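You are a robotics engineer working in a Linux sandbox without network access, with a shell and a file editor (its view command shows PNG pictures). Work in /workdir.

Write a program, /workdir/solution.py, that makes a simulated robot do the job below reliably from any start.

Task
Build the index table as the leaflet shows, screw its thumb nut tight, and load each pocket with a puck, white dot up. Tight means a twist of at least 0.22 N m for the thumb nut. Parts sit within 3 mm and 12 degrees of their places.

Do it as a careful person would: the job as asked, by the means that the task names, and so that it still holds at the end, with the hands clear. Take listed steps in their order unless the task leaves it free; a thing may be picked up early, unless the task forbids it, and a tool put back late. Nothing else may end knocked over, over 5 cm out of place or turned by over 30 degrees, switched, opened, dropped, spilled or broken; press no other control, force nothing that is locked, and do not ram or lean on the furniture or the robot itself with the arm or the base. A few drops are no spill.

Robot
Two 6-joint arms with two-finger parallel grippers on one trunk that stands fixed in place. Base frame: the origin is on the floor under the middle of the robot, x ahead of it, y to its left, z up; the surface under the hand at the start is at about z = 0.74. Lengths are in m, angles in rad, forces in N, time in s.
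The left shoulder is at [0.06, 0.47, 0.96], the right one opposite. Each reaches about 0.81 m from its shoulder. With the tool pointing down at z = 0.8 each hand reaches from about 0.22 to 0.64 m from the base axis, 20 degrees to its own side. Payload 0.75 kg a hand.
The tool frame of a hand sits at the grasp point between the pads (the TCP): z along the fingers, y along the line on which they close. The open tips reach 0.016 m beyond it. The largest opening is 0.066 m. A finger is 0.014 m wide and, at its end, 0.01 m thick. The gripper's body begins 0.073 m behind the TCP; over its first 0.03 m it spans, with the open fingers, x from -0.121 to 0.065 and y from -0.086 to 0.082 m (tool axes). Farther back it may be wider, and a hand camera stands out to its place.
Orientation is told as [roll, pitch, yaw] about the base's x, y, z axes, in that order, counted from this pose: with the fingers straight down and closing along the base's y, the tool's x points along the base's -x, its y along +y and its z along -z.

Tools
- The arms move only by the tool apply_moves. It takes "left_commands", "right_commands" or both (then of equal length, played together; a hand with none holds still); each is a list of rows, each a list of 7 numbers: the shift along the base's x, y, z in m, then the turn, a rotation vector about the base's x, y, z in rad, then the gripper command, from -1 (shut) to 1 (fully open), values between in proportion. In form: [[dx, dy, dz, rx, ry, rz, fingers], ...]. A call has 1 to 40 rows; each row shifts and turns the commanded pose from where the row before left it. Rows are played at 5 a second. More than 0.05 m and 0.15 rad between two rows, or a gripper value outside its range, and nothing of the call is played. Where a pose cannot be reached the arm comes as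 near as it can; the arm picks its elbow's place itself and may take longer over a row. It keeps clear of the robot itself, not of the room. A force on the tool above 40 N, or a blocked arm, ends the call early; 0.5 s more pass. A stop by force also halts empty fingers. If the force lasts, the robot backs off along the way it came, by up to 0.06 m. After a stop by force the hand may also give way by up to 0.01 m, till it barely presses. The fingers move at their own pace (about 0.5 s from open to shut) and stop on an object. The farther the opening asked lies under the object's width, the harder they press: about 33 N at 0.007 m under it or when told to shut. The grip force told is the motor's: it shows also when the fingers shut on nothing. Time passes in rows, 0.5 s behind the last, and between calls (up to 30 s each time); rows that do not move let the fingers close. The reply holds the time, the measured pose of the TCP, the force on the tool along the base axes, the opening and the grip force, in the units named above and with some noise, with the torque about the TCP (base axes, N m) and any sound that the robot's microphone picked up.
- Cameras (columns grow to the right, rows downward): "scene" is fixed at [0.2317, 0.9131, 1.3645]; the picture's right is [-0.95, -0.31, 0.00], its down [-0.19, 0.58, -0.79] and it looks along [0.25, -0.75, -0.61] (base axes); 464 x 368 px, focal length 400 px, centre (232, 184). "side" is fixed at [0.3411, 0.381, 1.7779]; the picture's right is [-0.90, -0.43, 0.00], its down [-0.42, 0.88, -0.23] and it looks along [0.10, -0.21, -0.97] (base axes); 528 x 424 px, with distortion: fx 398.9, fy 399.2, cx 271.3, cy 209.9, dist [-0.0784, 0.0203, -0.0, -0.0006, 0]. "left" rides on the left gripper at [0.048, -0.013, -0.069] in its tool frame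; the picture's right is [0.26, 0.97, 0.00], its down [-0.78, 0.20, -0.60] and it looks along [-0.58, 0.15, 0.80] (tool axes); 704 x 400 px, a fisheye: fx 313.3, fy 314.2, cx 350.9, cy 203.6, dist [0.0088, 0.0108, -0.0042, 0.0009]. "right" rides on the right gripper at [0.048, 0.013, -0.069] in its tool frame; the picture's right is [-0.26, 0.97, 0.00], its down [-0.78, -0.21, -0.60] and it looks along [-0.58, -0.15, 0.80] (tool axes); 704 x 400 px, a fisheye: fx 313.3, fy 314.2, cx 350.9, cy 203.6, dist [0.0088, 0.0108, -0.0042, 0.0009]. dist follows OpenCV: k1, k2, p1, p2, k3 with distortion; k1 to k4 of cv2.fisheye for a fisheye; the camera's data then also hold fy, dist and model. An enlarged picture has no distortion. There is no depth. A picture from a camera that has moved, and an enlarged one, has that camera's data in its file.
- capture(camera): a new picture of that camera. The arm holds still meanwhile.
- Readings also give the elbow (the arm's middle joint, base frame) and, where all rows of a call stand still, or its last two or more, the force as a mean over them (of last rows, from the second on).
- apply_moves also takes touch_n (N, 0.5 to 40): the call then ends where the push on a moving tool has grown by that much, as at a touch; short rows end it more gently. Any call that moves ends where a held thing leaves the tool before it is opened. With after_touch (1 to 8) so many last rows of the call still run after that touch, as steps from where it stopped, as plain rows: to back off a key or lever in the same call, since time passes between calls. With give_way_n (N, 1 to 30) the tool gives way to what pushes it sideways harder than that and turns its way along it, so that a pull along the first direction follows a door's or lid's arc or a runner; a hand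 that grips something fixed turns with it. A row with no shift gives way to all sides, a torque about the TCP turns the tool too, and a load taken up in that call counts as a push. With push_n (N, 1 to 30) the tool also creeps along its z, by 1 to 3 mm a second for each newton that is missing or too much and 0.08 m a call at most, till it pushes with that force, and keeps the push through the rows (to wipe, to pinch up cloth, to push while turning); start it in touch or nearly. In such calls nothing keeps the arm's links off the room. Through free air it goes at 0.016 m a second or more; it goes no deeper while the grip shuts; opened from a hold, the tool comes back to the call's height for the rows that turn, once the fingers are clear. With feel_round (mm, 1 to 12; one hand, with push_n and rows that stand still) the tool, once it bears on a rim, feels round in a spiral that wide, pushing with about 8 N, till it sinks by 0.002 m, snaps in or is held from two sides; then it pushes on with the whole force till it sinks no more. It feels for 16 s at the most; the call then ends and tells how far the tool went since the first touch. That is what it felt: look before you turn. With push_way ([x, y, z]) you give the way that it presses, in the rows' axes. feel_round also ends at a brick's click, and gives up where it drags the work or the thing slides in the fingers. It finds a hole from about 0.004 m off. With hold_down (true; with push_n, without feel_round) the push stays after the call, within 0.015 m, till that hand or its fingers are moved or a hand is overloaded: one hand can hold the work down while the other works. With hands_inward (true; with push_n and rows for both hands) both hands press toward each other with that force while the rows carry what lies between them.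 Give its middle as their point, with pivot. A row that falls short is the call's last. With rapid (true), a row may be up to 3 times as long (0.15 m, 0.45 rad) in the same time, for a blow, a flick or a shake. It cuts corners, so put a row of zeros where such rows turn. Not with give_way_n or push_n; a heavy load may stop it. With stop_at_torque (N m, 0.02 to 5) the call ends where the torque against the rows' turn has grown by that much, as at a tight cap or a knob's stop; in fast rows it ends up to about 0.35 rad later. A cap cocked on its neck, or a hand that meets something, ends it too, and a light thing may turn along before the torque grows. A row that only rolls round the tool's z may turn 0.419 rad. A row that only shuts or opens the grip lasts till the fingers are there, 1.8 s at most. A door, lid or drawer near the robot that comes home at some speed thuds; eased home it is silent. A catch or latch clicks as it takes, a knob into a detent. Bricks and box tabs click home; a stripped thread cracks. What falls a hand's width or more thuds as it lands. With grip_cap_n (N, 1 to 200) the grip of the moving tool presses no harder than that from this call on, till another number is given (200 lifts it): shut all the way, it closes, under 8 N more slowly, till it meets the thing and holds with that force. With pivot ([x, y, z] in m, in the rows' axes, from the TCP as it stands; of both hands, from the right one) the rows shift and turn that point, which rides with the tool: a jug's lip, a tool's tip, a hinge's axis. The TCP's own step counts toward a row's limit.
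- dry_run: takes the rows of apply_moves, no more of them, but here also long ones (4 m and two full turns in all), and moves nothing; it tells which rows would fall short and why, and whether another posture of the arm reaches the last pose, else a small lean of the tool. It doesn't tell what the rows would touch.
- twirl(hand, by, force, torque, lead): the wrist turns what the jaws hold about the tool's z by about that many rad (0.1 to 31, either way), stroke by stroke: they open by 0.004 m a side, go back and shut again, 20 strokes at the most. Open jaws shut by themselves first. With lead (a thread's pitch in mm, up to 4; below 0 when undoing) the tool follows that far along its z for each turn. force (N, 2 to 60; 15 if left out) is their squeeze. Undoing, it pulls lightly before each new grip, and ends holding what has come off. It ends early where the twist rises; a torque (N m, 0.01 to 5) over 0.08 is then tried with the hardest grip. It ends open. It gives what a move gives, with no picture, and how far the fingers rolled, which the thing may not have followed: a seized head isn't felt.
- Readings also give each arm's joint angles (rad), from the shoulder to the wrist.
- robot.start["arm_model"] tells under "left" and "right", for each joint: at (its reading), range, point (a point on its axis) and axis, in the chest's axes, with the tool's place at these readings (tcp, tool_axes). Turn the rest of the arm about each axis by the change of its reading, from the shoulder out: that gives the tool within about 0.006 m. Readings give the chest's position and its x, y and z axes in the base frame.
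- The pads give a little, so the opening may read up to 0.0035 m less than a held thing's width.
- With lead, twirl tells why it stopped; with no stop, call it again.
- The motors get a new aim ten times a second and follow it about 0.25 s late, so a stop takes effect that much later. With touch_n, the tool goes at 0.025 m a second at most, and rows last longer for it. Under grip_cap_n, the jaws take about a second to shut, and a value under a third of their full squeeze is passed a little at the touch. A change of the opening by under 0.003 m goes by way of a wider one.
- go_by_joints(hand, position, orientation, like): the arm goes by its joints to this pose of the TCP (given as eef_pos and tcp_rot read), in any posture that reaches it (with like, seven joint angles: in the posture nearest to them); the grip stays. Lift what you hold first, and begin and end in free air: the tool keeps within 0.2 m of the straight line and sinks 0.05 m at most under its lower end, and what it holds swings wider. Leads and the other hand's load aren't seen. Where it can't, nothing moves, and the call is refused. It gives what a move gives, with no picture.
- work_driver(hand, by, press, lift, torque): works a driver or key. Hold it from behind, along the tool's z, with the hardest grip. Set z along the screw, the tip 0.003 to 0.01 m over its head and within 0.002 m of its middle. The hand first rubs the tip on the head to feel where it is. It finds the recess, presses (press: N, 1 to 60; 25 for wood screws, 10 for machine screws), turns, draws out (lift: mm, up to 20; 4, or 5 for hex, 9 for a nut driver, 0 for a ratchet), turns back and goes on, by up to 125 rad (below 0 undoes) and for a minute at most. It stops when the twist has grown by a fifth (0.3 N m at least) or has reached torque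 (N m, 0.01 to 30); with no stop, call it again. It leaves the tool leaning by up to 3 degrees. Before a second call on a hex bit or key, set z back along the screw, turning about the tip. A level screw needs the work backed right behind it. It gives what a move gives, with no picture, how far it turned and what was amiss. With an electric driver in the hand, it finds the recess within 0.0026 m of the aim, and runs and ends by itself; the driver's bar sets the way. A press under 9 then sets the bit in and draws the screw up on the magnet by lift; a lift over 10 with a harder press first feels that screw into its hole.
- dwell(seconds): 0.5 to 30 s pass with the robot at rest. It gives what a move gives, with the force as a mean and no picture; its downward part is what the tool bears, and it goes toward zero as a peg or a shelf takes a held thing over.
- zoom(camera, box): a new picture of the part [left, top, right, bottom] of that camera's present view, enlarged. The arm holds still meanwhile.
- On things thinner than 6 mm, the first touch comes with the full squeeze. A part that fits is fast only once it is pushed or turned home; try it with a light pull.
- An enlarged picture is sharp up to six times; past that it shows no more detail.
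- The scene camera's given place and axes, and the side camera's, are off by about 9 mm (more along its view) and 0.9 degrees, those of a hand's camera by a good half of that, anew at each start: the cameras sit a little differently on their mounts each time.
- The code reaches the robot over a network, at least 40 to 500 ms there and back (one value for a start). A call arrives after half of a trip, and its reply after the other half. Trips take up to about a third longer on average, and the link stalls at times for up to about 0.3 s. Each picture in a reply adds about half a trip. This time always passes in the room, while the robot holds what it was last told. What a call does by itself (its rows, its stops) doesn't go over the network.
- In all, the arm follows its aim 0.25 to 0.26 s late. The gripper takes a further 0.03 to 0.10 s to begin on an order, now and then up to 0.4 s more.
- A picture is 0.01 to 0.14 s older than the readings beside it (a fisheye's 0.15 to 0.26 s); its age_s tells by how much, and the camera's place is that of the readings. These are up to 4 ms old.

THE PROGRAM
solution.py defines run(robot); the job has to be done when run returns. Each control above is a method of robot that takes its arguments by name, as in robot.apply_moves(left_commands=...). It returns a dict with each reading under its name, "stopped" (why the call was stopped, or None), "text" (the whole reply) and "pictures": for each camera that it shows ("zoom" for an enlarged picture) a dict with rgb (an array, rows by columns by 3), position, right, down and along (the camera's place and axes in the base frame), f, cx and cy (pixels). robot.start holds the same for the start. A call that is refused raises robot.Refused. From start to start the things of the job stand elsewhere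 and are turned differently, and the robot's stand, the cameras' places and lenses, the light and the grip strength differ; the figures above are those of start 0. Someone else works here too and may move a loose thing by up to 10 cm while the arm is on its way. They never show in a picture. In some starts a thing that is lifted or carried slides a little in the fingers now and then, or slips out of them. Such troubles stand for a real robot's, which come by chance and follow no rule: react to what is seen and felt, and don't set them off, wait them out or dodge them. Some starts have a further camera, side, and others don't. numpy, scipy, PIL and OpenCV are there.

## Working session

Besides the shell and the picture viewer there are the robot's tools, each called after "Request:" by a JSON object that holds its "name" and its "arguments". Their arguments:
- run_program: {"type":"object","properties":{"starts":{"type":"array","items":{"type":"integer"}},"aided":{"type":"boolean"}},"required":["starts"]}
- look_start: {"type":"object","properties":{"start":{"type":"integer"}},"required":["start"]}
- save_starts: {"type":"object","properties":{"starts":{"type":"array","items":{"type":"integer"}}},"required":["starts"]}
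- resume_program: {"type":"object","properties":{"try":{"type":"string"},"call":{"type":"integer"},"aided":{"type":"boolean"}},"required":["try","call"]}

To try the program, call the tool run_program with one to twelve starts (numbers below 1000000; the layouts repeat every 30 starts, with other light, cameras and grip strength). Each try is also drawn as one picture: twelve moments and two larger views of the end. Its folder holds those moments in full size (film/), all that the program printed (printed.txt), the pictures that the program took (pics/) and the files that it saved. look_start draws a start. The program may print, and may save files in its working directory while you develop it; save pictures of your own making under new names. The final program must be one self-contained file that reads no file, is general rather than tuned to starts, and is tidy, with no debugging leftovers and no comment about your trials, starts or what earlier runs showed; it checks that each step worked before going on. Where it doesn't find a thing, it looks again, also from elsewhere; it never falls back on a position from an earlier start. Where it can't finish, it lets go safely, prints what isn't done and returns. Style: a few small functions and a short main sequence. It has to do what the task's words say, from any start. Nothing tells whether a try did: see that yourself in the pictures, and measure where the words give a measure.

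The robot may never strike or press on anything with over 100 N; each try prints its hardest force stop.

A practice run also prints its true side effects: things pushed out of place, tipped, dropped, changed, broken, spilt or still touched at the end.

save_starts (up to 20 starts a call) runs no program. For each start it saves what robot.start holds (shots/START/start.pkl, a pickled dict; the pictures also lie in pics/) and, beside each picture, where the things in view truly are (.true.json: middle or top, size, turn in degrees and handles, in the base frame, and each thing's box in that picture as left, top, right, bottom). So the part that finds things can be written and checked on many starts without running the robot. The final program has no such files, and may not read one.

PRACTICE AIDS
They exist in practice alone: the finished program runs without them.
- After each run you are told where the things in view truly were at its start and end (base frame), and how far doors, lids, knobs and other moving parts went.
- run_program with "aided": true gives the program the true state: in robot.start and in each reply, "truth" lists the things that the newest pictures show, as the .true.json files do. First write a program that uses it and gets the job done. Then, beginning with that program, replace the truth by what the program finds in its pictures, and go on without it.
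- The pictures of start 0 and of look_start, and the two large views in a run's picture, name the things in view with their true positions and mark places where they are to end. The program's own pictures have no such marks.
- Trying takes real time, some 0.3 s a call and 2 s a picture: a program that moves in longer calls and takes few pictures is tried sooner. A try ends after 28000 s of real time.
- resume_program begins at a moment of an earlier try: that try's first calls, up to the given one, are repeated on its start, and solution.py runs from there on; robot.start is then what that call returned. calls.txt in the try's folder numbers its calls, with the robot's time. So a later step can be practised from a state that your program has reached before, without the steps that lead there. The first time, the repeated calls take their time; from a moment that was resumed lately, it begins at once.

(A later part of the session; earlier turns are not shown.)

View /tmp/a.png

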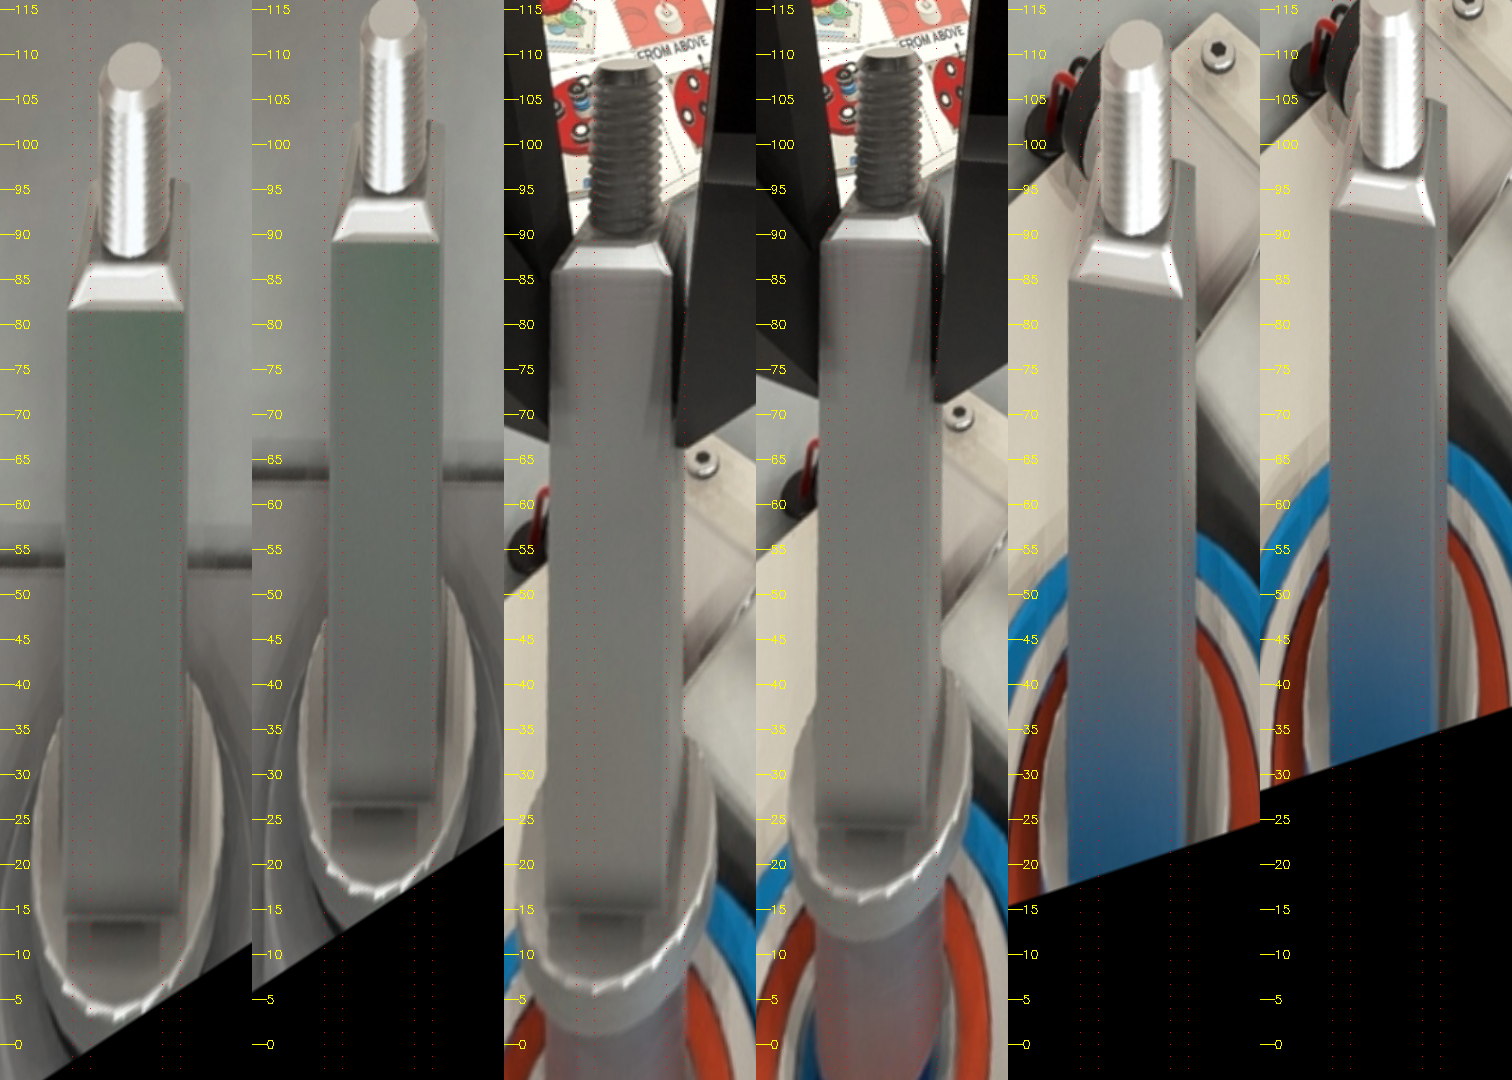

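```bash
cd /workdir; wc -l src/*.py dev/*.py; cat solution.py; cat src/a_math.py src/b_shapes.py
```

```text
  153 src/a_math.py
   76 src/b_shapes.py
  140 src/c_vision.py
  106 src/d_models.py
  169 src/e_arm.py
  116 src/f_finding.py
  113 src/g_calib.py
  130 src/h_cell.py
  106 src/i_survey.py
  114 src/j_grips.py
  189 src/k_handling.py
   36 src/z_main.py
   60 dev/ex.py
  112 dev/geo.py
   55 dev/hook.py
   12 dev/mont.py
   22 dev/off.py
   13 dev/old.py
   12 dev/pfit.py
   29 dev/plantest.py
    3 dev/sub.py
   21 dev/tomo.py
 1787 total
exec(open('/workdir/dev/hook.py').read())
def body(cell):
    for a in cell.arms: a.trim=a.aim-a.joints-a.lag(a.joints)+a.trim
    for kind,seat in stack_seats(cell.base):
        fit(cell,kind,seat); checkpoint(cell,kind.name)
def run(robot): session(robot,body,('012',94))
"""Builds the index table, tightens its thumb nut and loads its four pockets.

Each arm first calibrates itself and its hand camera on the table's base. Parts are found by colour,
measured by fitting their edges in enlarged pictures, and measured again in the hand and in place.
"""
import itertools
from dataclasses import dataclass

import cv2
import numpy as np
from scipy.optimize import least_squares
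from scipy.spatial import KDTree
from scipy.spatial.transform import Rotation

TABLE = 0.74
UP = np.array([0.0, 0.0, 1.0])
TURN = 2 * np.pi


class Trouble(Exception):
    """A step that did not work."""


class Stopped(Trouble):
    """A move that the robot ended early."""


# ---------------------------------------------------------------- poses

def rotation(vector):
    return cv2.Rodrigues(np.array(vector, float))[0]


def rotvec(matrix):
    return Rotation.from_matrix(matrix[:3, :3]).as_rotvec()


def pose(position=(0, 0, 0), matrix=np.eye(3)):
    result = np.eye(4)
    result[:3, :3], result[:3, 3] = matrix[:3, :3], position
    return result


def spin(angle):
    return pose(matrix=rotation([0, 0, angle]))


def pitch(angle):
    return pose(matrix=rotation([0, angle, 0]))


def upright(x, y, z, yaw=0.0):
    return pose((x, y, z), spin(yaw))


def raised(frame, height):
    return pose(height * UP) @ frame


def nudged(frame, step):
    """The frame shifted by step[:3] and turned about its own origin by step[3:]."""
    return pose(frame[:3, 3] + step[:3], rotation(step[3:]) @ frame[:3, :3])


def difference(frame, other):
    """The step that nudges other onto frame."""
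    return np.r_[frame[:3, 3] - other[:3, 3], rotvec(frame[:3, :3] @ other[:3, :3].T)]


def inverse(frame):
    return pose(-frame[:3, 3] @ frame[:3, :3], frame[:3, :3].T)


def apply(frame, points):
    return np.asarray(points, float) @ frame[:3, :3].T + frame[:3, 3]


def length(vector):
    return np.linalg.norm(vector, axis=-1)


def unit(vector):
    return vector / (length(vector)[..., None] + 1e-12)


def wrap(angle, period=TURN):
    return (angle + period / 2) % period - period / 2


def yaw_of(frame):
    """The turn about the vertical that is left when the frame's tilt is taken out."""
    return np.arctan2(frame[1, 0] - frame[0, 1], frame[0, 0] + frame[1, 1])


def tilt_of(frame):
    return np.arccos(np.clip(frame[2, 2], -1, 1))


def apart(frame, other):
    return length(frame[:2, 3] - other[:2, 3])


def facing(azimuth, lean):
    """Tool orientation: fingers down, leaning toward the azimuth, closing on a level line."""
    return spin(azimuth) @ pitch(np.pi - lean)


def swung(swing, azimuth):
    """Tool orientation: fingers down at that azimuth, then turned by a level rotation vector."""
    return pose(matrix=rotation(swing)) @ facing(azimuth, 0)


# ---------------------------------------------------------------- kinematics

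ELBOW, FOREARM, HAND = np.array([0.05955, 0, 0.3]), 0.3, 0.1997
UPPER_ARM, CROOK = length(ELBOW), np.arctan2(ELBOW[0], ELBOW[2])
LOWEST = np.array([-2.9, -1.7, 0.1, -2.9, 0.15, -2.95])
HIGHEST = np.array([2.9, 1.2, 3.0, 2.9, 2.15, 2.95])


def links(shoulder, q):
    """The frames of the six joints and of the tool."""
    steps = [pose(shoulder, spin(q[0])), pitch(q[1]), pose(ELBOW, pitch(q[2])),
             pose(FOREARM * UP, spin(q[3])), pitch(q[4]), spin(q[5]), pose(HAND * UP)]
    return list(itertools.accumulate(steps, np.matmul))


def forward(shoulder, q):
    return links(shoulder, q)[-1]


def jacobian(shoulder, q, point):
    frames = links(shoulder, q)[:6]
    axes = np.array([frame[:3, k] for frame, k in zip(frames, (2, 1, 1, 2, 1, 2))])
    return np.vstack([np.cross(axes, [point - frame[:3, 3] for frame in frames]).T, axes.T])


def wrist_of(tool):
    return tool[:3, 3] - HAND * tool[:3, 2]


def backward(shoulder, tool):
    """Joint angles for a tool pose, elbow up; the arm is stretched where the pose is too far."""
    x, y, z = wrist_of(tool) - shoulder
    reach = np.hypot(x, y)
    cosine = (reach ** 2 + z ** 2 - UPPER_ARM ** 2 - FOREARM ** 2) / (2 * UPPER_ARM * FOREARM)
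    bend = np.arccos(np.clip(cosine, -1, 1))
    waist = np.arctan2(y, x)
    upper = np.arctan2(reach, z) - np.arctan2(FOREARM * np.sin(bend), UPPER_ARM + FOREARM * np.cos(bend))
    w = (spin(waist) @ pitch(upper + bend))[:3, :3].T @ tool[:3, :3]
    return np.array([waist, upper - CROOK, bend + CROOK, np.arctan2(w[1, 2], w[0, 2]),
                     np.arccos(np.clip(w[2, 2], -1, 1)), np.arctan2(w[2, 1], -w[2, 0])])


# ---------------------------------------------------------------- shapes
# An edge is a row of nine numbers: a point, its tangent, and a direction from which it can be seen.

TOP, OUTSIDE, INSIDE, BEVEL = (0, 1), (1, 0), (-1, 0), (1, 1)


def curve(points, z, seen=TOP):
    """Edges along a level line of points that runs anticlockwise round the material."""
    points = np.asarray(points, float)
    middle, along = (points[1:] + points[:-1]) / 2, unit(np.diff(points, axis=0))
    one = np.ones(len(middle))
    return np.c_[middle, z * one, along, 0 * one, seen[0] * along[:, 1], -seen[0] * along[:, 0], seen[1] * one]


def arc(radius, centre=(0, 0), start=0.0, end=TURN, count=48):
    angles = np.linspace(start, end, count + 1)
    return np.add(centre, radius * np.c_[np.cos(angles), np.sin(angles)])


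def ring(radius, z, seen=TOP, centre=(0, 0), count=48):
    return curve(arc(radius, centre, count=count), z, seen)


def path(corners, step=0.002):
    corners = np.array(corners, float)
    sides = [np.linspace(a, b, int(length(b - a) / step) + 1, endpoint=False) for a, b in zip(corners, corners[1:])]
    return np.vstack(sides + [corners[-1]])


def rings(*profile):
    """Rings for (radius, z) or (radius, z, seen) in millimetres."""
    return np.vstack([ring(r / 1000, z / 1000, *seen, count=int(np.clip(3 * r, 20, 72))) for r, z, *seen in profile])


def box(x0, x1, y0, y1, z, seen=TOP, step=0.002):
    return curve(path([(x0, y0), (x1, y0), (x1, y1), (x0, y1), (x0, y0)], step), z, seen)


def riser(x, y, z0, z1, seen=UP, step=0.002):
    heights = np.arange(z0 + step / 2, z1, step)
    return np.array([[x, y, z, 0, 0, 1, *seen] for z in heights]).reshape(-1, 9)


def placed(frame, edges):
    return np.c_[apply(frame, edges[:, :3]), edges[:, 3:6] @ frame[:3, :3].T, edges[:, 6:] @ frame[:3, :3].T]


def fourfold(*edges):
    return np.vstack([placed(spin(k * TURN / 4), np.vstack(edges)) for k in range(4)])


class Shape:
    """Fixed edges and upright cylinders (x, y, radius, bottom, top); cores hide edges but have no outline."""

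    def __init__(self, edges, cylinders=(), cores=()):
        self.edges, self.cylinders, self.solids = np.vstack(edges), cylinders, [*cylinders, *cores]

    def seen_from(self, eye):
        edges = [self.edges]
        for x, y, radius, bottom, top in self.cylinders:
            away = eye[:2] - (x, y)
            half = np.arccos(min(radius / length(away), 1))
            for angle in np.arctan2(away[1], away[0]) + np.array([-half, half]) if half else ():
                edges.append(riser(x + radius * np.cos(angle), y + radius * np.sin(angle), bottom, top))
        edges = np.vstack(edges)
        sight = eye - edges[:, :3]
        seen = (unit(sight) * edges[:, 6:]).sum(1) > 0.05
        for x, y, radius, bottom, top in self.solids:
            offset = edges[:, :2] - (x, y)
            nearest = -(offset * sight[:, :2]).sum(1) / (length(sight[:, :2]) ** 2 + 1e-12)
            enters, leaves = (np.maximum(z - edges[:, 2], 0) / np.maximum(sight[:, 2], 1e-6) for z in (bottom, top))
            nearest = np.clip(nearest, enters, leaves)
            seen &= (leaves < 1e-4) | (length(offset + nearest[:, None] * sight[:, :2]) > radius - 3e-4)
        return edges[seen]
```

```bash
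cd /workdir; cat src/c_vision.py src/d_models.py
```

```text
# ---------------------------------------------------------------- pictures

FINGER = np.array([(-0.0018, 0, 0.0151), (0.008, 0, 0.0151), (-0.0018, 0.002, 0.0151), (0.008, 0.002, 0.0151),
                   (-0.027, 0.007, -0.055), (0.022, 0.007, -0.055), (-0.027, 0.032, -0.055), (0.022, 0.032, -0.055)])


def project(lens, points):
    """Pixels of points that are given in the camera's frame."""
    if lens.get('model') == 'fisheye':
        angle = np.arctan2(length(points[..., :2]), points[..., 2])
        angle = angle * np.polyval([*lens['dist'][::-1], 1], np.minimum(angle, 1.5) ** 2)
        flat = unit(points[..., :2]) * angle[..., None]
    else:
        flat = points[..., :2] / np.maximum(points[..., 2:], 1e-3)
    return flat * [lens['f'], lens.get('fy', lens['f'])] + [lens['cx'], lens['cy']]


class View:
    """A picture from a hand's camera, with the arm's joint angles and opening at that moment."""

    def __init__(self, arm, picture, with_fingers=False):
        self.arm, self.gap, self.lens, self.rgb = arm, arm.gap, picture, picture['rgb']
        self.focus = np.array([picture['f'], picture.get('fy', picture['f'])])
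        self.centre = np.array([picture['cx'], picture['cy']])
        axes = Rotation.from_matrix(np.c_[picture['right'], picture['down'], picture['along']]).as_matrix()
        self.joints = backward(arm.shoulder, pose(picture['position'], axes) @ inverse(arm.given_mount))
        smooth = cv2.GaussianBlur(self.rgb.astype(np.float32), (0, 0), 1.1)
        total = smooth.sum(2, keepdims=True) + 45
        self.features = np.concatenate([np.log(total), 1.5 * smooth / total], 2)
        self.free = np.ones(total.shape[:2], np.uint8) if with_fingers else self.beside_fingers(arm.gap)

    def tool(self):
        return forward(self.arm.shoulder, self.joints + self.arm.offsets)

    def camera(self):
        return self.tool() @ self.arm.mount

    def project(self, points):
        return project(self.lens, points)

    def beside_fingers(self, gap, margin=0.0006):
        """Ones where the picture is not hidden by the fingers."""
        free = np.ones(self.rgb.shape[:2], np.uint8)
        corners = np.vstack([FINGER + margin * np.array(s) for s in itertools.product((-1, 1), repeat=3)])
        if self.lens.get('model') == 'fisheye':
            rows, columns = np.indices(free.shape)
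            free[np.hypot(columns - self.centre[0], rows - self.centre[1]) > 1.05 * self.focus[0]] = 0
        for side in (-1, 1):
            points = apply(inverse(self.arm.mount), (corners + [0, gap / 2, 0]) * [1, side, 1])
            pixels = self.project(points)
            cv2.fillConvexPoly(free, cv2.convexHull(np.clip(pixels, -3e4, 3e4).astype(np.int32)), 0)
        return free

    def sample(self, image, pixels):
        pixels = np.atleast_2d(np.clip(pixels, -9, 9999)).astype(np.float32)
        return cv2.remap(image, pixels[..., 0], pixels[..., 1], cv2.INTER_LINEAR)

    def outline(self, shape, frame, masked=True):
        """Where the shape's edges lie in the picture: points (camera frame), pixels and normals."""
        edges = placed(frame, shape.seen_from(inverse(frame)[:3, 3]))
        pixels = self.project(edges[:, :3])
        normals = unit(self.project(edges[:, :3] + 1e-5 * edges[:, 3:6]) - pixels)[:, ::-1] * [1, -1]
        keep = ((pixels > 4) & (pixels < np.array(self.free.shape[::-1]) - 5)).all(1)
        if masked and keep.any():
            keep &= self.sample(self.free, pixels[None])[0] > 0
        return edges[keep, :3], pixels[keep], normals[keep]

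    def edge_offsets(self, pixels, normals, reach):
        """Edges along each normal: their distances and steepnesses."""
        steps = np.arange(-reach - 2, reach + 2.5)
        along = normals[:, None, ::-1] * [1, -1]
        line = pixels[:, None] + steps[None, :, None] * normals[:, None]
        profile = sum(self.sample(self.features, line + k * along) for k in (-1.5, 0, 1.5)) / 3
        slope = length(profile[:, 2:] - profile[:, :-2]) / 2
        before, here, after = slope[:, :-2], slope[:, 1:-1], slope[:, 2:]
        peak = (here >= before) & (here > after)
        shift = np.where(peak, 0.5 * (before - after) / np.minimum(before - 2 * here + after, -1e-9), 0)
        return steps[2:-2] + shift, peak * here

    def directions(self, shrink):
        """A small picture of edge directions, as doubled angles."""
        small = cv2.resize(self.features, None, fx=1 / shrink, fy=1 / shrink, interpolation=cv2.INTER_AREA)
        field = ((cv2.Sobel(small, -1, 1, 0) + 1j * cv2.Sobel(small, -1, 0, 1)) ** 2).sum(2) / 64
        field *= cv2.resize(cv2.erode(self.free, np.ones((9, 9))), field.shape[::-1]) / (abs(field) + 0.03 ** 2)
        return cv2.GaussianBlur(np.dstack([field.real, field.imag]).astype(np.float32), (0, 0), 0.8)


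def slide(view, shape, frames, reach, shrink=4):
    """Slides each frame (camera frame) across the picture to where its edges fit best; the best first."""
    margin = int(reach * view.focus[0] / length(frames[0][:3, 3]) / shrink) + 1
    field = view.directions(shrink)
    padded = cv2.copyMakeBorder(field, margin, margin, margin, margin, cv2.BORDER_CONSTANT)
    results = []
    for frame in frames:
        _, pixels, normals = view.outline(shape, frame, masked=False)
        if len(pixels) < 10:
            continue
        template = np.zeros_like(field)
        columns, rows = np.minimum((pixels / shrink).astype(int), np.array(field.shape[1::-1]) - 1).T
        np.add.at(template, (rows, columns), np.c_[normals[:, 0] ** 2 - normals[:, 1] ** 2, 2 * normals.prod(1)])
        _, score, _, best = cv2.minMaxLoc(cv2.matchTemplate(padded, template, cv2.TM_CCORR))
        middle = np.median(pixels, 0) - view.centre
        old, new = (unit(np.r_[p / view.focus, 1]) for p in (middle, middle + shrink * (np.array(best) - margin)))
        results.append((score / len(pixels), pose(matrix=rotation(np.cross(old, new))) @ frame))
    return [frame for _, frame in sorted(results, key=lambda result: -result[0])]


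def edge_pull(view, camera, shape, frame, width, masked=True):
    """How the picture's edges pull on the frame: weighted normal equations, and each edge's match."""
    points, pixels, normals = view.outline(shape, inverse(camera) @ frame, masked)
    if len(points) < 8:
        return np.zeros((6, 6)), np.zeros(6), np.zeros(8)
    offsets, steepness = view.edge_offsets(pixels, normals, int(3 * width) + 1)
    nearness = np.exp(-0.5 * (offsets / width) ** 2)
    likely = nearness * steepness ** 2 / (steepness ** 2 + 0.06 ** 2)
    target = offsets[np.arange(len(points)), likely.argmax(1)]
    weight = likely.max(1) / (likely.max(1) + 0.1) / (1 + width) ** 2 * min(1, 100 / len(points))
    match = (nearness * steepness ** 2 / (steepness ** 2 + 0.012 ** 2)).max(1)
    push = normals * view.focus / points[:, 2:]
    push = np.c_[push, -(push * points[:, :2]).sum(1) / points[:, 2]] @ camera[:3, :3].T
    slopes = np.c_[push, np.cross(apply(camera, points) - frame[:3, 3], push)]
    return slopes.T @ (slopes * weight[:, None]), slopes.T @ (weight * target), match


def refine(sights, shape, frame, prior, spread, widths=(6, 4, 3, 2, 1.5), masked=True, pivot=(0, 0, 0)):
    """Fits a frame to the edges in (view, camera pose) pairs; returns it, its match and its information.

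    The spread tells how far the pivot, a point of the shape, may shift and turn from the prior.
    """
    lever = np.eye(6)
    lever[:3, 3:] = np.cross(np.eye(3), prior[:3, :3] @ pivot).T
    stiffness = lever.T @ np.diag(1 / np.square(spread)) @ lever
    for width in np.repeat(widths, 3):
        pulls = [edge_pull(view, camera, shape, frame, width, masked) for view, camera in sights]
        information = sum(pull[0] for pull in pulls)
        force = sum(pull[1] for pull in pulls) + stiffness @ difference(prior, frame)
        frame = nudged(frame, np.linalg.solve(information + stiffness, force))
    return frame, np.concatenate([pull[2] for pull in pulls]).mean(), information


# ---------------------------------------------------------------- the things of the job
# The base's frame lies on the table under the housing, with x toward the motor's shaft.
# A part's frame lies in the middle of its underside.

SCREWS = [(x, y) for x in (-0.063, 0.093) for y in (-0.058, 0.073)]
MARKS = Shape([box(-0.03, 0.06, -0.065, -0.047, 0.012, step=0.003),
               *[ring(0.00215, 0.0147, centre=screw, count=16) for screw in SCREWS]])
BASE = Shape([MARKS.edges, box(-0.075, 0.105, -0.07, 0.085, 0.0115, step=0.008), rings((17.8, 35.5), (23.5, 36.2))],
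             [(0, 0, 0.0237, 0.012, 0.035)])
POCKET = 0.0557 * np.sqrt([0.5, 0.5])


def finger_shape(gap):
    lines = [((-0.0018, 0, 0.0151), (0.008, 0, 0.0151)), ((-0.0018, 0, 0.0151), (-0.0145, 0.0035, -0.02)),
             ((0.008, 0.002, 0.0151), (0.0121, 0.0107, -0.005))]
    edges = []
    for line, side in itertools.product(lines, (-1, 1)):
        a, b = np.add(line, [0, gap / 2, 0]) * [1, side, 1]
        edges += [[*point, *unit(b - a), 0, 0, -1] for point in np.linspace(a, b, 22)[1:-1]]
    return Shape(edges)


def crank_shape():
    body = arc(0.0259, start=0.77, end=TURN - 0.77)
    hollow = arc(0.0361, (0.05, 0), np.pi + 0.52, np.pi - 0.52, 16)
    arm = np.vstack([path([(0.024, -0.0091), (0.0355, -0.0075)])[:-1], arc(0.0075, (0.0355, 0), -1.57, 1.57, 12),
                     path([(0.0355, 0.0075), (0.024, 0.0091)])[1:]])
    hole = np.vstack([arc(0.0052, start=0.9, end=TURN - 0.9, count=16), path([(0.0032, -0.003), (0.0032, 0.003)], 0.001)])
    return Shape([curve(body, 0.014), curve(body, 0.0003, OUTSIDE), curve(hollow, 0.014), curve(arm, 0.0053),
                  ring(0.0029, 0.0133, centre=(0.0355, 0), count=14), rings((10.2, 27.5)), curve(hole, 0.0275)],
                 [(0, 0, 0.0102, 0.014, 0.0275)], [(-0.004, 0, 0.018, 0, 0.014)])


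def cross_shape():
    slot = [path([(0.0355, -0.0032), (0.015, -0.0032)]), path([(0.015, 0.0032), (0.0355, 0.0032)])]
    tips = [arc(0.0356, start=a, end=a + 0.155, count=3) for a in (0.09, -0.245)]
    hollow = arc(0.0266, (0.0354, 0.0354), -1.6, -3.11, 20)
    quarter = [curve(line, 0.008) for line in (*slot, *tips, hollow)] + [curve(hollow, 0.0003, OUTSIDE)]
    return Shape([fourfold(*quarter), rings((12.6, 21.8)), box(-0.0063, 0.0063, -0.0063, 0.0063, 0.0218)],
                 [(0, 0, 0.0126, 0.008, 0.0218)])


def spindle_shape():
    corner = [riser(0.006, 0.006, 0.028, 0.0915, seen, 0.003) for seen in ((1, 0, 0), (0, 1, 0))]
    shoulder = curve(path([(0.006, -0.006), (0.006, 0.006)]), 0.0915, BEVEL)
    return Shape([fourfold(*corner, shoulder), rings((10.5, 28), (10.5, 24.3, OUTSIDE), (2.8, 111), (7.5, 1, OUTSIDE))],
                 [(0, 0, 0.0038, 0.095, 0.11), (0, 0, 0.0105, 0.024, 0.028), (0, 0, 0.0075, 0.001, 0.024)],
                 [(0, 0, 0.006, 0.028, 0.0915)])


def turned_shape(radius, height, *profile):
    return Shape([rings(*profile)], [(0, 0, radius, 0, height)])


@dataclass(eq=False)
class Kind:
    """A kind of part. Its bulk is a few upright cylinders (x, radius, height); the last one is gripped."""
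    name: str
    shape: Shape
    colour: str
    face: tuple          # inner and outer radius and height of a ring that shows the colour
    bulk: list
    tips: float          # how far over the underside the fingertips end
    period: float = 0    # the turn after which it looks the same; 0 if round
    count: int = 1

    def __post_init__(self):
        self.radius = max(x + radius for x, radius, _ in self.bulk)
        self.width, self.height = 2 * self.bulk[-1][1], self.bulk[-1][2]


BEARING = Kind('ball bearing', turned_shape(0.0175, 0.0103, (14.2, 10.8), (10.2, 10.7), (8.3, 11), (7.6, 10),
                                            (17.5, 10.3, BEVEL), (17.5, 0.6, OUTSIDE)),
               'red', (0.0112, 0.0132, 0.0107), [(0, 0.0175, 0.011)], 0.0045)
SPINDLE = Kind('spindle', spindle_shape(), None, None, [(0, 0.0105, 0.028), (0, 0.006, 0.111)], 0.07, TURN / 4)
CRANK = Kind('drive crank', crank_shape(), 'green', (0.007, 0.016, 0.02),
             [(0, 0.026, 0.014), (0.0355, 0.0075, 0.0135), (0, 0.0102, 0.0275)], 0.0165, TURN)
CROSS = Kind('geneva cross', cross_shape(), 'yellow', (0.01, 0.02, 0.015),
             [(0, 0.0356, 0.008), (0, 0.0126, 0.022)], 0.011, TURN / 4)
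SLEEVE = Kind('spacer sleeve', turned_shape(0.014, 0.0155, (9.8, 16), (8.8, 15), (13.5, 16), (14, 15.5, BEVEL),
                                            (14, 0.5, OUTSIDE)),
              'black', (0.0105, 0.013, 0.016), [(0, 0.014, 0.016)], 0.004)
DISC = Kind('index disc', Shape([rings((83.5, 12), (83.5, 0.3, OUTSIDE), (18.1, 28)),
                                 fourfold(ring(0.02, 0.012, centre=POCKET, count=32)),
                                 box(-0.0063, 0.0063, -0.0063, 0.0063, 0.028)], [(0, 0, 0.018, 0.012, 0.028)]),
            'red', (0.04, 0.08, 0.012), [(0, 0.0835, 0.012), (0, 0.018, 0.028)], 0.015, TURN / 4)
WASHER = Kind('clamp washer', turned_shape(0.017, 0.0075, (5.3, 8), (4.3, 7), (16.5, 8), (17, 7.5, BEVEL), (17, 0.5, OUTSIDE)),
              'blue', (0.007, 0.015, 0.008), [(0, 0.017, 0.008)], 0.0015)
NUT = Kind('thumb nut', turned_shape(0.0178, 0.0195, (4.35, 19.3), (5, 20), (17.6, 19.8), (17.5, 0.5, OUTSIDE)),
           'black', (0.006, 0.016, 0.02), [(0, 0.018, 0.02)], 0.005)
PUCK = Kind('work puck', turned_shape(0.019, 0.018, (9, 19.1), (18, 19), (19, 18, BEVEL), (19, 1, OUTSIDE)),
            'black', (0.0105, 0.017, 0.019), [(0, 0.019, 0.019)], 0.0085, count=4)
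KINDS = (BEARING, SPINDLE, CRANK, CROSS, SLEEVE, DISC, WASHER, NUT, PUCK)
SOCKET_FLOOR = 0.008
BOARD = Kind('peg board', Shape([box(-0.167, 0.032, -0.035, 0.035, 0.007, step=0.005), rings((13.6, 27), (13.6, 7, OUTSIDE)),
                                 placed(pose(SOCKET_FLOOR * UP), SPINDLE.shape.edges)],
                                [(0, 0, 0.0136, 0.007, 0.027)], [(0, 0, 0.006, 0.027, 0.1)]), None, None, [(0, 0, 0)], 0)


@dataclass(eq=False)
class Thing:
    kind: Kind
    frame: np.ndarray
    fitted: bool = False
```

```bash
cd /workdir; cat src/e_arm.py src/h_cell.py
```

```text
# ---------------------------------------------------------------- the arms

OPEN = 0.066
STIFFNESS = np.array([40, 100, 110, 30, 55, 11])


class Arm:
    """One arm, moved in true poses: its calibration and the give and friction of its joints are allowed for."""

    def __init__(self, robot, side):
        sign = 1 if side == 'left' else -1
        axes = [[0.2562 * sign, -0.7765, -0.5755], [0.9666, 0.206 * sign, 0.1525 * sign], [-0.001, -0.5955, 0.8034]]
        self.robot, self.side, self.sign = robot, side, sign
        self.shoulder = np.array([0.06, 0.47 * sign, 0.96])
        self.given_mount = pose([0.0477, -0.0122 * sign, -0.0698], Rotation.from_matrix(axes).as_matrix())
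        self.mount, self.offsets = self.given_mount, np.zeros(6)
        self.trim, self.opening = np.zeros(6), OPEN
        self.lens = robot.start['pictures'][side]
        self.read(robot.start)
        self.aim = self.joints + self.lag(self.joints)

    def read(self, reply):
        axes = Rotation.from_euler('xyz', reply[self.side + '_tcp_rot']).as_matrix() @ np.diag([-1, 1, -1])
        self.joints = backward(self.shoulder, pose(reply[self.side + '_eef_pos'], axes))
        self.gap, self.reply = reply[self.side + '_finger_gap'], reply

    def tool(self):
        return forward(self.shoulder, self.joints + self.offsets)

    def bearing_to(self, point):
        return np.arctan2(point[1] - self.shoulder[1], point[0] - self.shoulder[0])

    def reaches(self, tool, limit=0.588):
        if length(wrist_of(tool) - self.shoulder) > limit:
            return False
        q = backward(self.shoulder, tool)
        return (q > LOWEST).all() and (q < HIGHEST).all()

    def lifted(self, tool, height):
        """The tool raised to at least that height, and drawn in where it would be out of reach."""
        tool = raised(tool, max(0, height - tool[2, 3]))
        wrist = wrist_of(tool) - self.shoulder
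        excess = length(wrist[:2]) - np.sqrt(max(0.595 ** 2 - wrist[2] ** 2, 0))
        return pose(np.r_[-max(excess, 0) * unit(wrist[:2]), 0]) @ tool

    def lag(self, q, way=0):
        """How far the command must lie ahead of each joint, against weight and, on its way, against friction."""
        reach = UPPER_ARM * np.sin(q[1] + CROOK) + FOREARM * np.sin(q[1] + q[2]) - 0.26
        weight = np.array([0, -0.0105 - 0.048 * reach, -0.011, 0, 0, 0])
        friction = np.array([0.0035, 0.006 + 0.02 * reach, 0.005, 0.001, 0.001, 0.003])
        return weight + friction * way + self.trim

    def play(self, aims, **options):
        """Sends joint aims as rows."""
        rows, last = [], self.aim
        for aim in aims:
            step = difference(forward(self.shoulder, aim), forward(self.shoulder, last))
            count = int(max(length(step[:3]) / 0.047, length(step[3:]) / 0.14)) + 1
            tools = [forward(self.shoulder, q) for q in np.linspace(last, aim, count + 1)]
            rows += [[*difference(b, a).tolist(), 2 * self.opening / OPEN - 1] for a, b in zip(tools, tools[1:])]
            last = aim
        self.aim = last
        for first in range(0, len(rows), 40):
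            self.read(self.robot.apply_moves(**{self.side + '_commands': rows[first:first + 40]}, **options))
            if self.reply['stopped']:
                self.trim = np.zeros(6)
                self.aim = self.joints + self.lag(self.joints)
                raise Stopped(f"the {self.side} arm was stopped: {self.reply['stopped']}")

    def drive(self, goals, touching=False, force=0.0, **options):
        """Moves through joint angles, pressing down with a force. In free air, what the lag model missed is allowed for."""
        if not touching:
            self.trim += self.aim - self.joints - self.lag(self.joints)
        aims, last, way = [], self.joints, 0
        for q in goals + goals[-1:] * 2:
            way = np.clip(way + (q - last) / 0.002, -1, 1)
            push = -force * jacobian(self.shoulder, q, forward(self.shoulder, q)[:3, 3])[2] / STIFFNESS
            aims.append(q + self.lag(q, way) + push)
            last = q
        self.play(aims + [last + self.lag(last) + push], **options)

    def press(self, goal, force):
        """Takes a short step while in touch with something."""
        step = self.joints_for(goal) - self.joints
        self.drive([self.joints + step / 2, self.joints + step], True, force)

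    def relax(self):
        """Takes the strain out of the arm, so that it stays where it is when it lets go."""
        self.play([self.joints + self.lag(self.joints)])

    def line(self, start, end, pace=0.03):
        """Tool poses on a straight line, with a gentle start and end."""
        ends = []
        for tool in (start, end):
            waist = self.bearing_to(wrist_of(tool))
            azimuth = waist + wrap(yaw_of(tool @ pitch(np.pi)) - waist)
            ends.append(np.r_[tool[:3, 3], rotvec(tool @ inverse(facing(azimuth, 0))), azimuth])
        step = ends[1] - ends[0]
        times = np.linspace(0, np.pi, int(max(length(step[:3]) / pace, length(step[3:]) / 0.085)) + 2)[1:]
        return [pose(v[:3], swung(v[3:6], v[6])) for v in ends[0] + np.outer(0.5 - 0.5 * np.cos(times), step)]

    def route(self, corners, pace=0.03):
        corners = [self.tool(), *corners]
        return [tool for a, b in zip(corners, corners[1:]) for tool in self.line(a, b, pace)]

    def joints_for(self, tool):
        return backward(self.shoulder, tool) - self.offsets

    def move(self, *corners, pace=0.03, touching=False):
        self.drive([self.joints_for(tool) for tool in self.route(corners, pace)], touching)

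    def correction(self, goal, spot, slack):
        """Joint steps toward the goal. Big joints that are within their slack stay, and the wrist makes up for them."""
        step = self.joints_for(goal) - self.joints
        step[:3] *= abs(step[:3]) > slack
        tool = forward(self.shoulder, self.joints + self.offsets + step)
        weights = np.array([1, 1, 0.05, 0.03, 0.03, 0.05])
        slopes = jacobian(self.shoulder, self.joints + self.offsets + step, apply(tool, spot))[:, 3:]
        left = difference(goal @ pose(spot), tool @ pose(spot))
        step[3:] += np.linalg.lstsq(slopes * weights[:, None], left * weights, rcond=None)[0]
        return step

    def settle(self, goal, spot=(0, 0, 0.012), across=0.0006, height=0.0015):
        """Corrects the pose until a spot of the tool is in its place; returns what is left."""
        for attempt in range(10):
            error, ease = difference(goal @ pose(spot), self.tool() @ pose(spot)), 1 + 0.08 * attempt
            if length(error[:2]) < across * ease and abs(error[2]) < height * ease and length(error[3:]) < 0.014 * ease:
                break
            slack = np.array([0.003, 0.001, 0.005] if abs(error[2]) > height * ease else [0.004, 0.006, 0.008]) * ease
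            step = self.correction(goal, spot, slack)
            self.drive([self.joints + step / 2, self.joints + step])
        return error

    def grip(self, opening, **options):
        self.opening = opening
        self.play([self.aim] * 2, **options)

    def picture(self, take, **options):
        """A view taken while the arm is at rest."""
        for _ in range(4):
            view = View(self, take(), **options)
            moved = length(difference(view.tool(), self.tool())[:3])
            self.joints = view.joints
            if moved < 0.0008:
                break
        return view

    def capture(self):
        return self.picture(lambda: self.robot.capture(camera=self.side)['pictures'][self.side])

    def zoom(self, point, radius, **options):
        """An enlarged view of a ball round a point."""
        seen = apply(inverse(self.tool() @ self.mount), point)
        half = np.clip(self.lens['f'] * np.arctan(radius / length(seen)), 60, 200)
        middle = np.clip(project(self.lens, seen), half, np.array(self.lens['rgb'].shape[1::-1]) - half)
        region = [int(v) for v in (*(middle - half), *(middle + half))]
        return self.picture(lambda: self.robot.zoom(camera=self.side, box=region)['pictures']['zoom'], **options)

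    def view_pose(self, point, distance, sway=(0, 0), turn=0.0):
        """A pose that points at a point from a distance, leaning outward only as far as the reach asks."""
        bearing = self.bearing_to(point)
        for outward in sorted(np.arange(-0.6, 1.3, 0.03), key=abs):
            swing = apply(spin(bearing), [sway[1], -sway[0] - outward, 0])
            tool = pose(point, swung(swing, bearing + turn)) @ pose(-distance * UP)
            if self.reaches(tool, 0.575) and self.reaches(raised(tool, 0.03)):
                return tool
        return None


# ---------------------------------------------------------------- the work cell

def column(x, y, radius, top, bottom=0.0):
    """Points on the top and side of an upright cylinder."""
    levels = [(r, top) for r in np.arange(radius, 0, -0.008)] + [(radius, z) for z in np.arange(top, bottom, -0.008)[1:]]
    return np.vstack([ring(r, z, centre=(x, y), count=int(r / 0.0008) + 4)[:, :3] for r, z in levels])


def block(x0, x1, y0, y1, top, step=0.007):
    grid = np.meshgrid(np.arange(x0, x1 + step / 2, step), np.arange(y0, y1 + step / 2, step), [top])
    sides = [box(x0, x1, y0, y1, z, step=step)[:, :3] for z in np.arange(top, 0, -step)]
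    return np.vstack([np.stack(grid, -1).reshape(-1, 3), *sides])


def sheet(corner, across, along, step=0.015):
    shares = np.meshgrid(*[np.linspace(0, 1, int(length(side) / step) + 2) for side in (across, along)])
    return np.add(corner, np.stack(shares, -1).reshape(-1, 2) @ [across, along])


BASE_BULK = np.vstack([block(-0.075, 0.105, -0.07, 0.085, 0.013), block(0.028, 0.072, -0.022, 0.022, 0.04),
                       block(0.036, 0.064, 0.022, 0.09, 0.04), column(0, 0, 0.024, 0.037), column(0.05, 0, 0.005, 0.065, 0.04)])
BOARD_BULK = np.vstack([block(-0.167, 0.032, -0.035, 0.035, 0.007), column(0, 0, 0.014, 0.027),
                        column(-0.0675, 0, 0.014, 0.022), column(-0.135, 0, 0.014, 0.022)])
# Room that is left to the leaflet behind the base and to the binders on its left.
BACKDROP = np.vstack([sheet((-0.25, 0.185, 0), (0.5, 0, 0), (0, 0.16, 0.28)), sheet((-0.49, 0.03, 0), (0, 0.4, 0), (0, 0, 0.33))])
HAND_CORNERS = np.array(list(itertools.product((-0.121, 0.067), (-0.086, 0.086), (-0.069, -0.13))))


def outside(*excesses):
    """Signed distance from a box, given how far points lie beyond each pair of its faces."""
    excesses = np.stack(excesses, -1)
    return length(np.maximum(excesses, 0)) + np.minimum(excesses.max(-1), 0)


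def hand_clearance(tool, gap, points):
    """How far the hand stays from the table and from points; the fingers pass over what is lower than their tips."""
    x, y, z = apply(inverse(tool), points).T
    body = outside(abs(x + 0.027) - 0.094, abs(y) - 0.086, abs(z + 0.15) - 0.081)
    back, y = 0.0151 - z, abs(y) - gap / 2
    finger = outside(np.maximum(-0.003 - 0.36 * back - x, x - 0.009 - 0.2 * back),
                     np.maximum(-y, y - 0.004 - 0.42 * back), abs(back - 0.045) - 0.045)
    tips = apply(tool, [(a, b * gap / 2, 0.0151) for a in (-0.002, 0.008) for b in (-1, 1)])[:, 2].min()
    finger = finger[points[:, 2] > tips - 0.0005]
    lowest = apply(tool, HAND_CORNERS)[:, 2].min() - TABLE
    return min(body.min(initial=1), finger.min(initial=1) + 0.004, lowest, 1 if tips > TABLE - 0.001 else -1) - 0.004


def part_clearance(kind, frame, points):
    x, y, z = apply(inverse(frame), points).T
    return min(outside(np.hypot(x - a, y) - radius, abs(z - height / 2) - height / 2).min(initial=frame[2, 3] - TABLE)
               for a, radius, height in kind.bulk)


def bulk_of(kind, frame):
    """Points on a part and on the room under it."""
    under = TABLE - frame[2, 3] if tilt_of(frame) < 0.1 and kind is not PUCK else 0
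    return apply(frame, np.vstack([column(x, 0, radius, height, under) for x, radius, height in kind.bulk]))


class Cell:
    """The two arms and what is known of the things on the table. The hold is the held thing's frame in the hand."""

    def __init__(self, robot):
        self.arms = [Arm(robot, 'left'), Arm(robot, 'right')]
        self.base, self.board, self.things = None, None, []
        self.working, self.held, self.hold = None, None, None

    def all(self, kind, fitted=None):
        return [thing for thing in self.things if thing.kind is kind and fitted in (None, thing.fitted)]

    def obstacles(self, without=None):
        fixtures = ((self.base, BASE_BULK), (self.base, BACKDROP), (self.board, BOARD_BULK))
        return np.vstack([np.zeros((0, 3)), *[apply(frame, bulk) for frame, bulk in fixtures if frame is not None],
                          *[bulk_of(thing.kind, thing.frame) for thing in self.things if thing is not without]])

    def use(self, arm):
        """Parks the other arm, so that this one has the table to itself."""
        if self.working is not arm:
            self.park(self.arms[arm is self.arms[0]])
            self.working = arm

    def park(self, arm):
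        self.go(arm, pose((0.27, 0.52 * arm.sign, 1.07), facing(0, 0)))

    def room(self, arm, tool, points):
        """How far the hand and what it holds stay from points."""
        load = part_clearance(self.held.kind, tool @ self.hold, points) if self.held else 1
        return min(hand_clearance(tool, arm.gap, points), load)

    def way_to(self, arm, goal):
        """Corners of a clear way: up, across and down."""
        start, points = arm.tool(), self.obstacles(self.held)
        floor = max(start[2, 3], goal[2, 3], TABLE + (0.1 if self.board is not None else 0.17))
        best, most = None, 0
        for height in (0, *np.arange(floor, floor + 0.17, 0.02)):
            ends = [arm.lifted(tool, height) for tool in (start, goal)]
            tools = arm.line(*ends, pace=0.015)
            if (height or min(start[2, 3], goal[2, 3]) > TABLE + 0.17) and all(arm.reaches(tool, 0.6) for tool in tools):
                room = min(self.room(arm, tool, points) for tool in tools)
                if room > most + 0.001:
                    best, most = [*ends, goal], room
                if room > 0.02:
                    break
        return best

    def go(self, arm, goal, optional=False):
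        corners = self.way_to(arm, goal)
        if corners is None and not optional:
            raise Trouble(f'no clear way for the {arm.side} arm')
        if corners:
            arm.move(*corners)
        return corners is not None

    def look_from(self, arm, tool):
        """Takes an empty hand to a viewpoint and opens it, if there is room."""
        self.use(arm)
        if tool is None or hand_clearance(tool, OPEN, self.obstacles()) < 0.01 or not self.go(arm, tool, optional=True):
            return False
        if arm.opening < OPEN:
            arm.grip(OPEN)
        return True

    def look_at(self, point, distance, turn=0.0):
        """Points the better placed hand at a point, and returns its arm."""
        arm = min(self.arms, key=lambda a: length(a.shoulder - point) - 0.08 * (a is self.working))
        for farther in (0, 0.04, 0.08, 0.15):
            if self.look_from(arm, arm.view_pose(point, distance + farther, turn=turn)):
                return arm
        raise Trouble('a place cannot be looked at')
```

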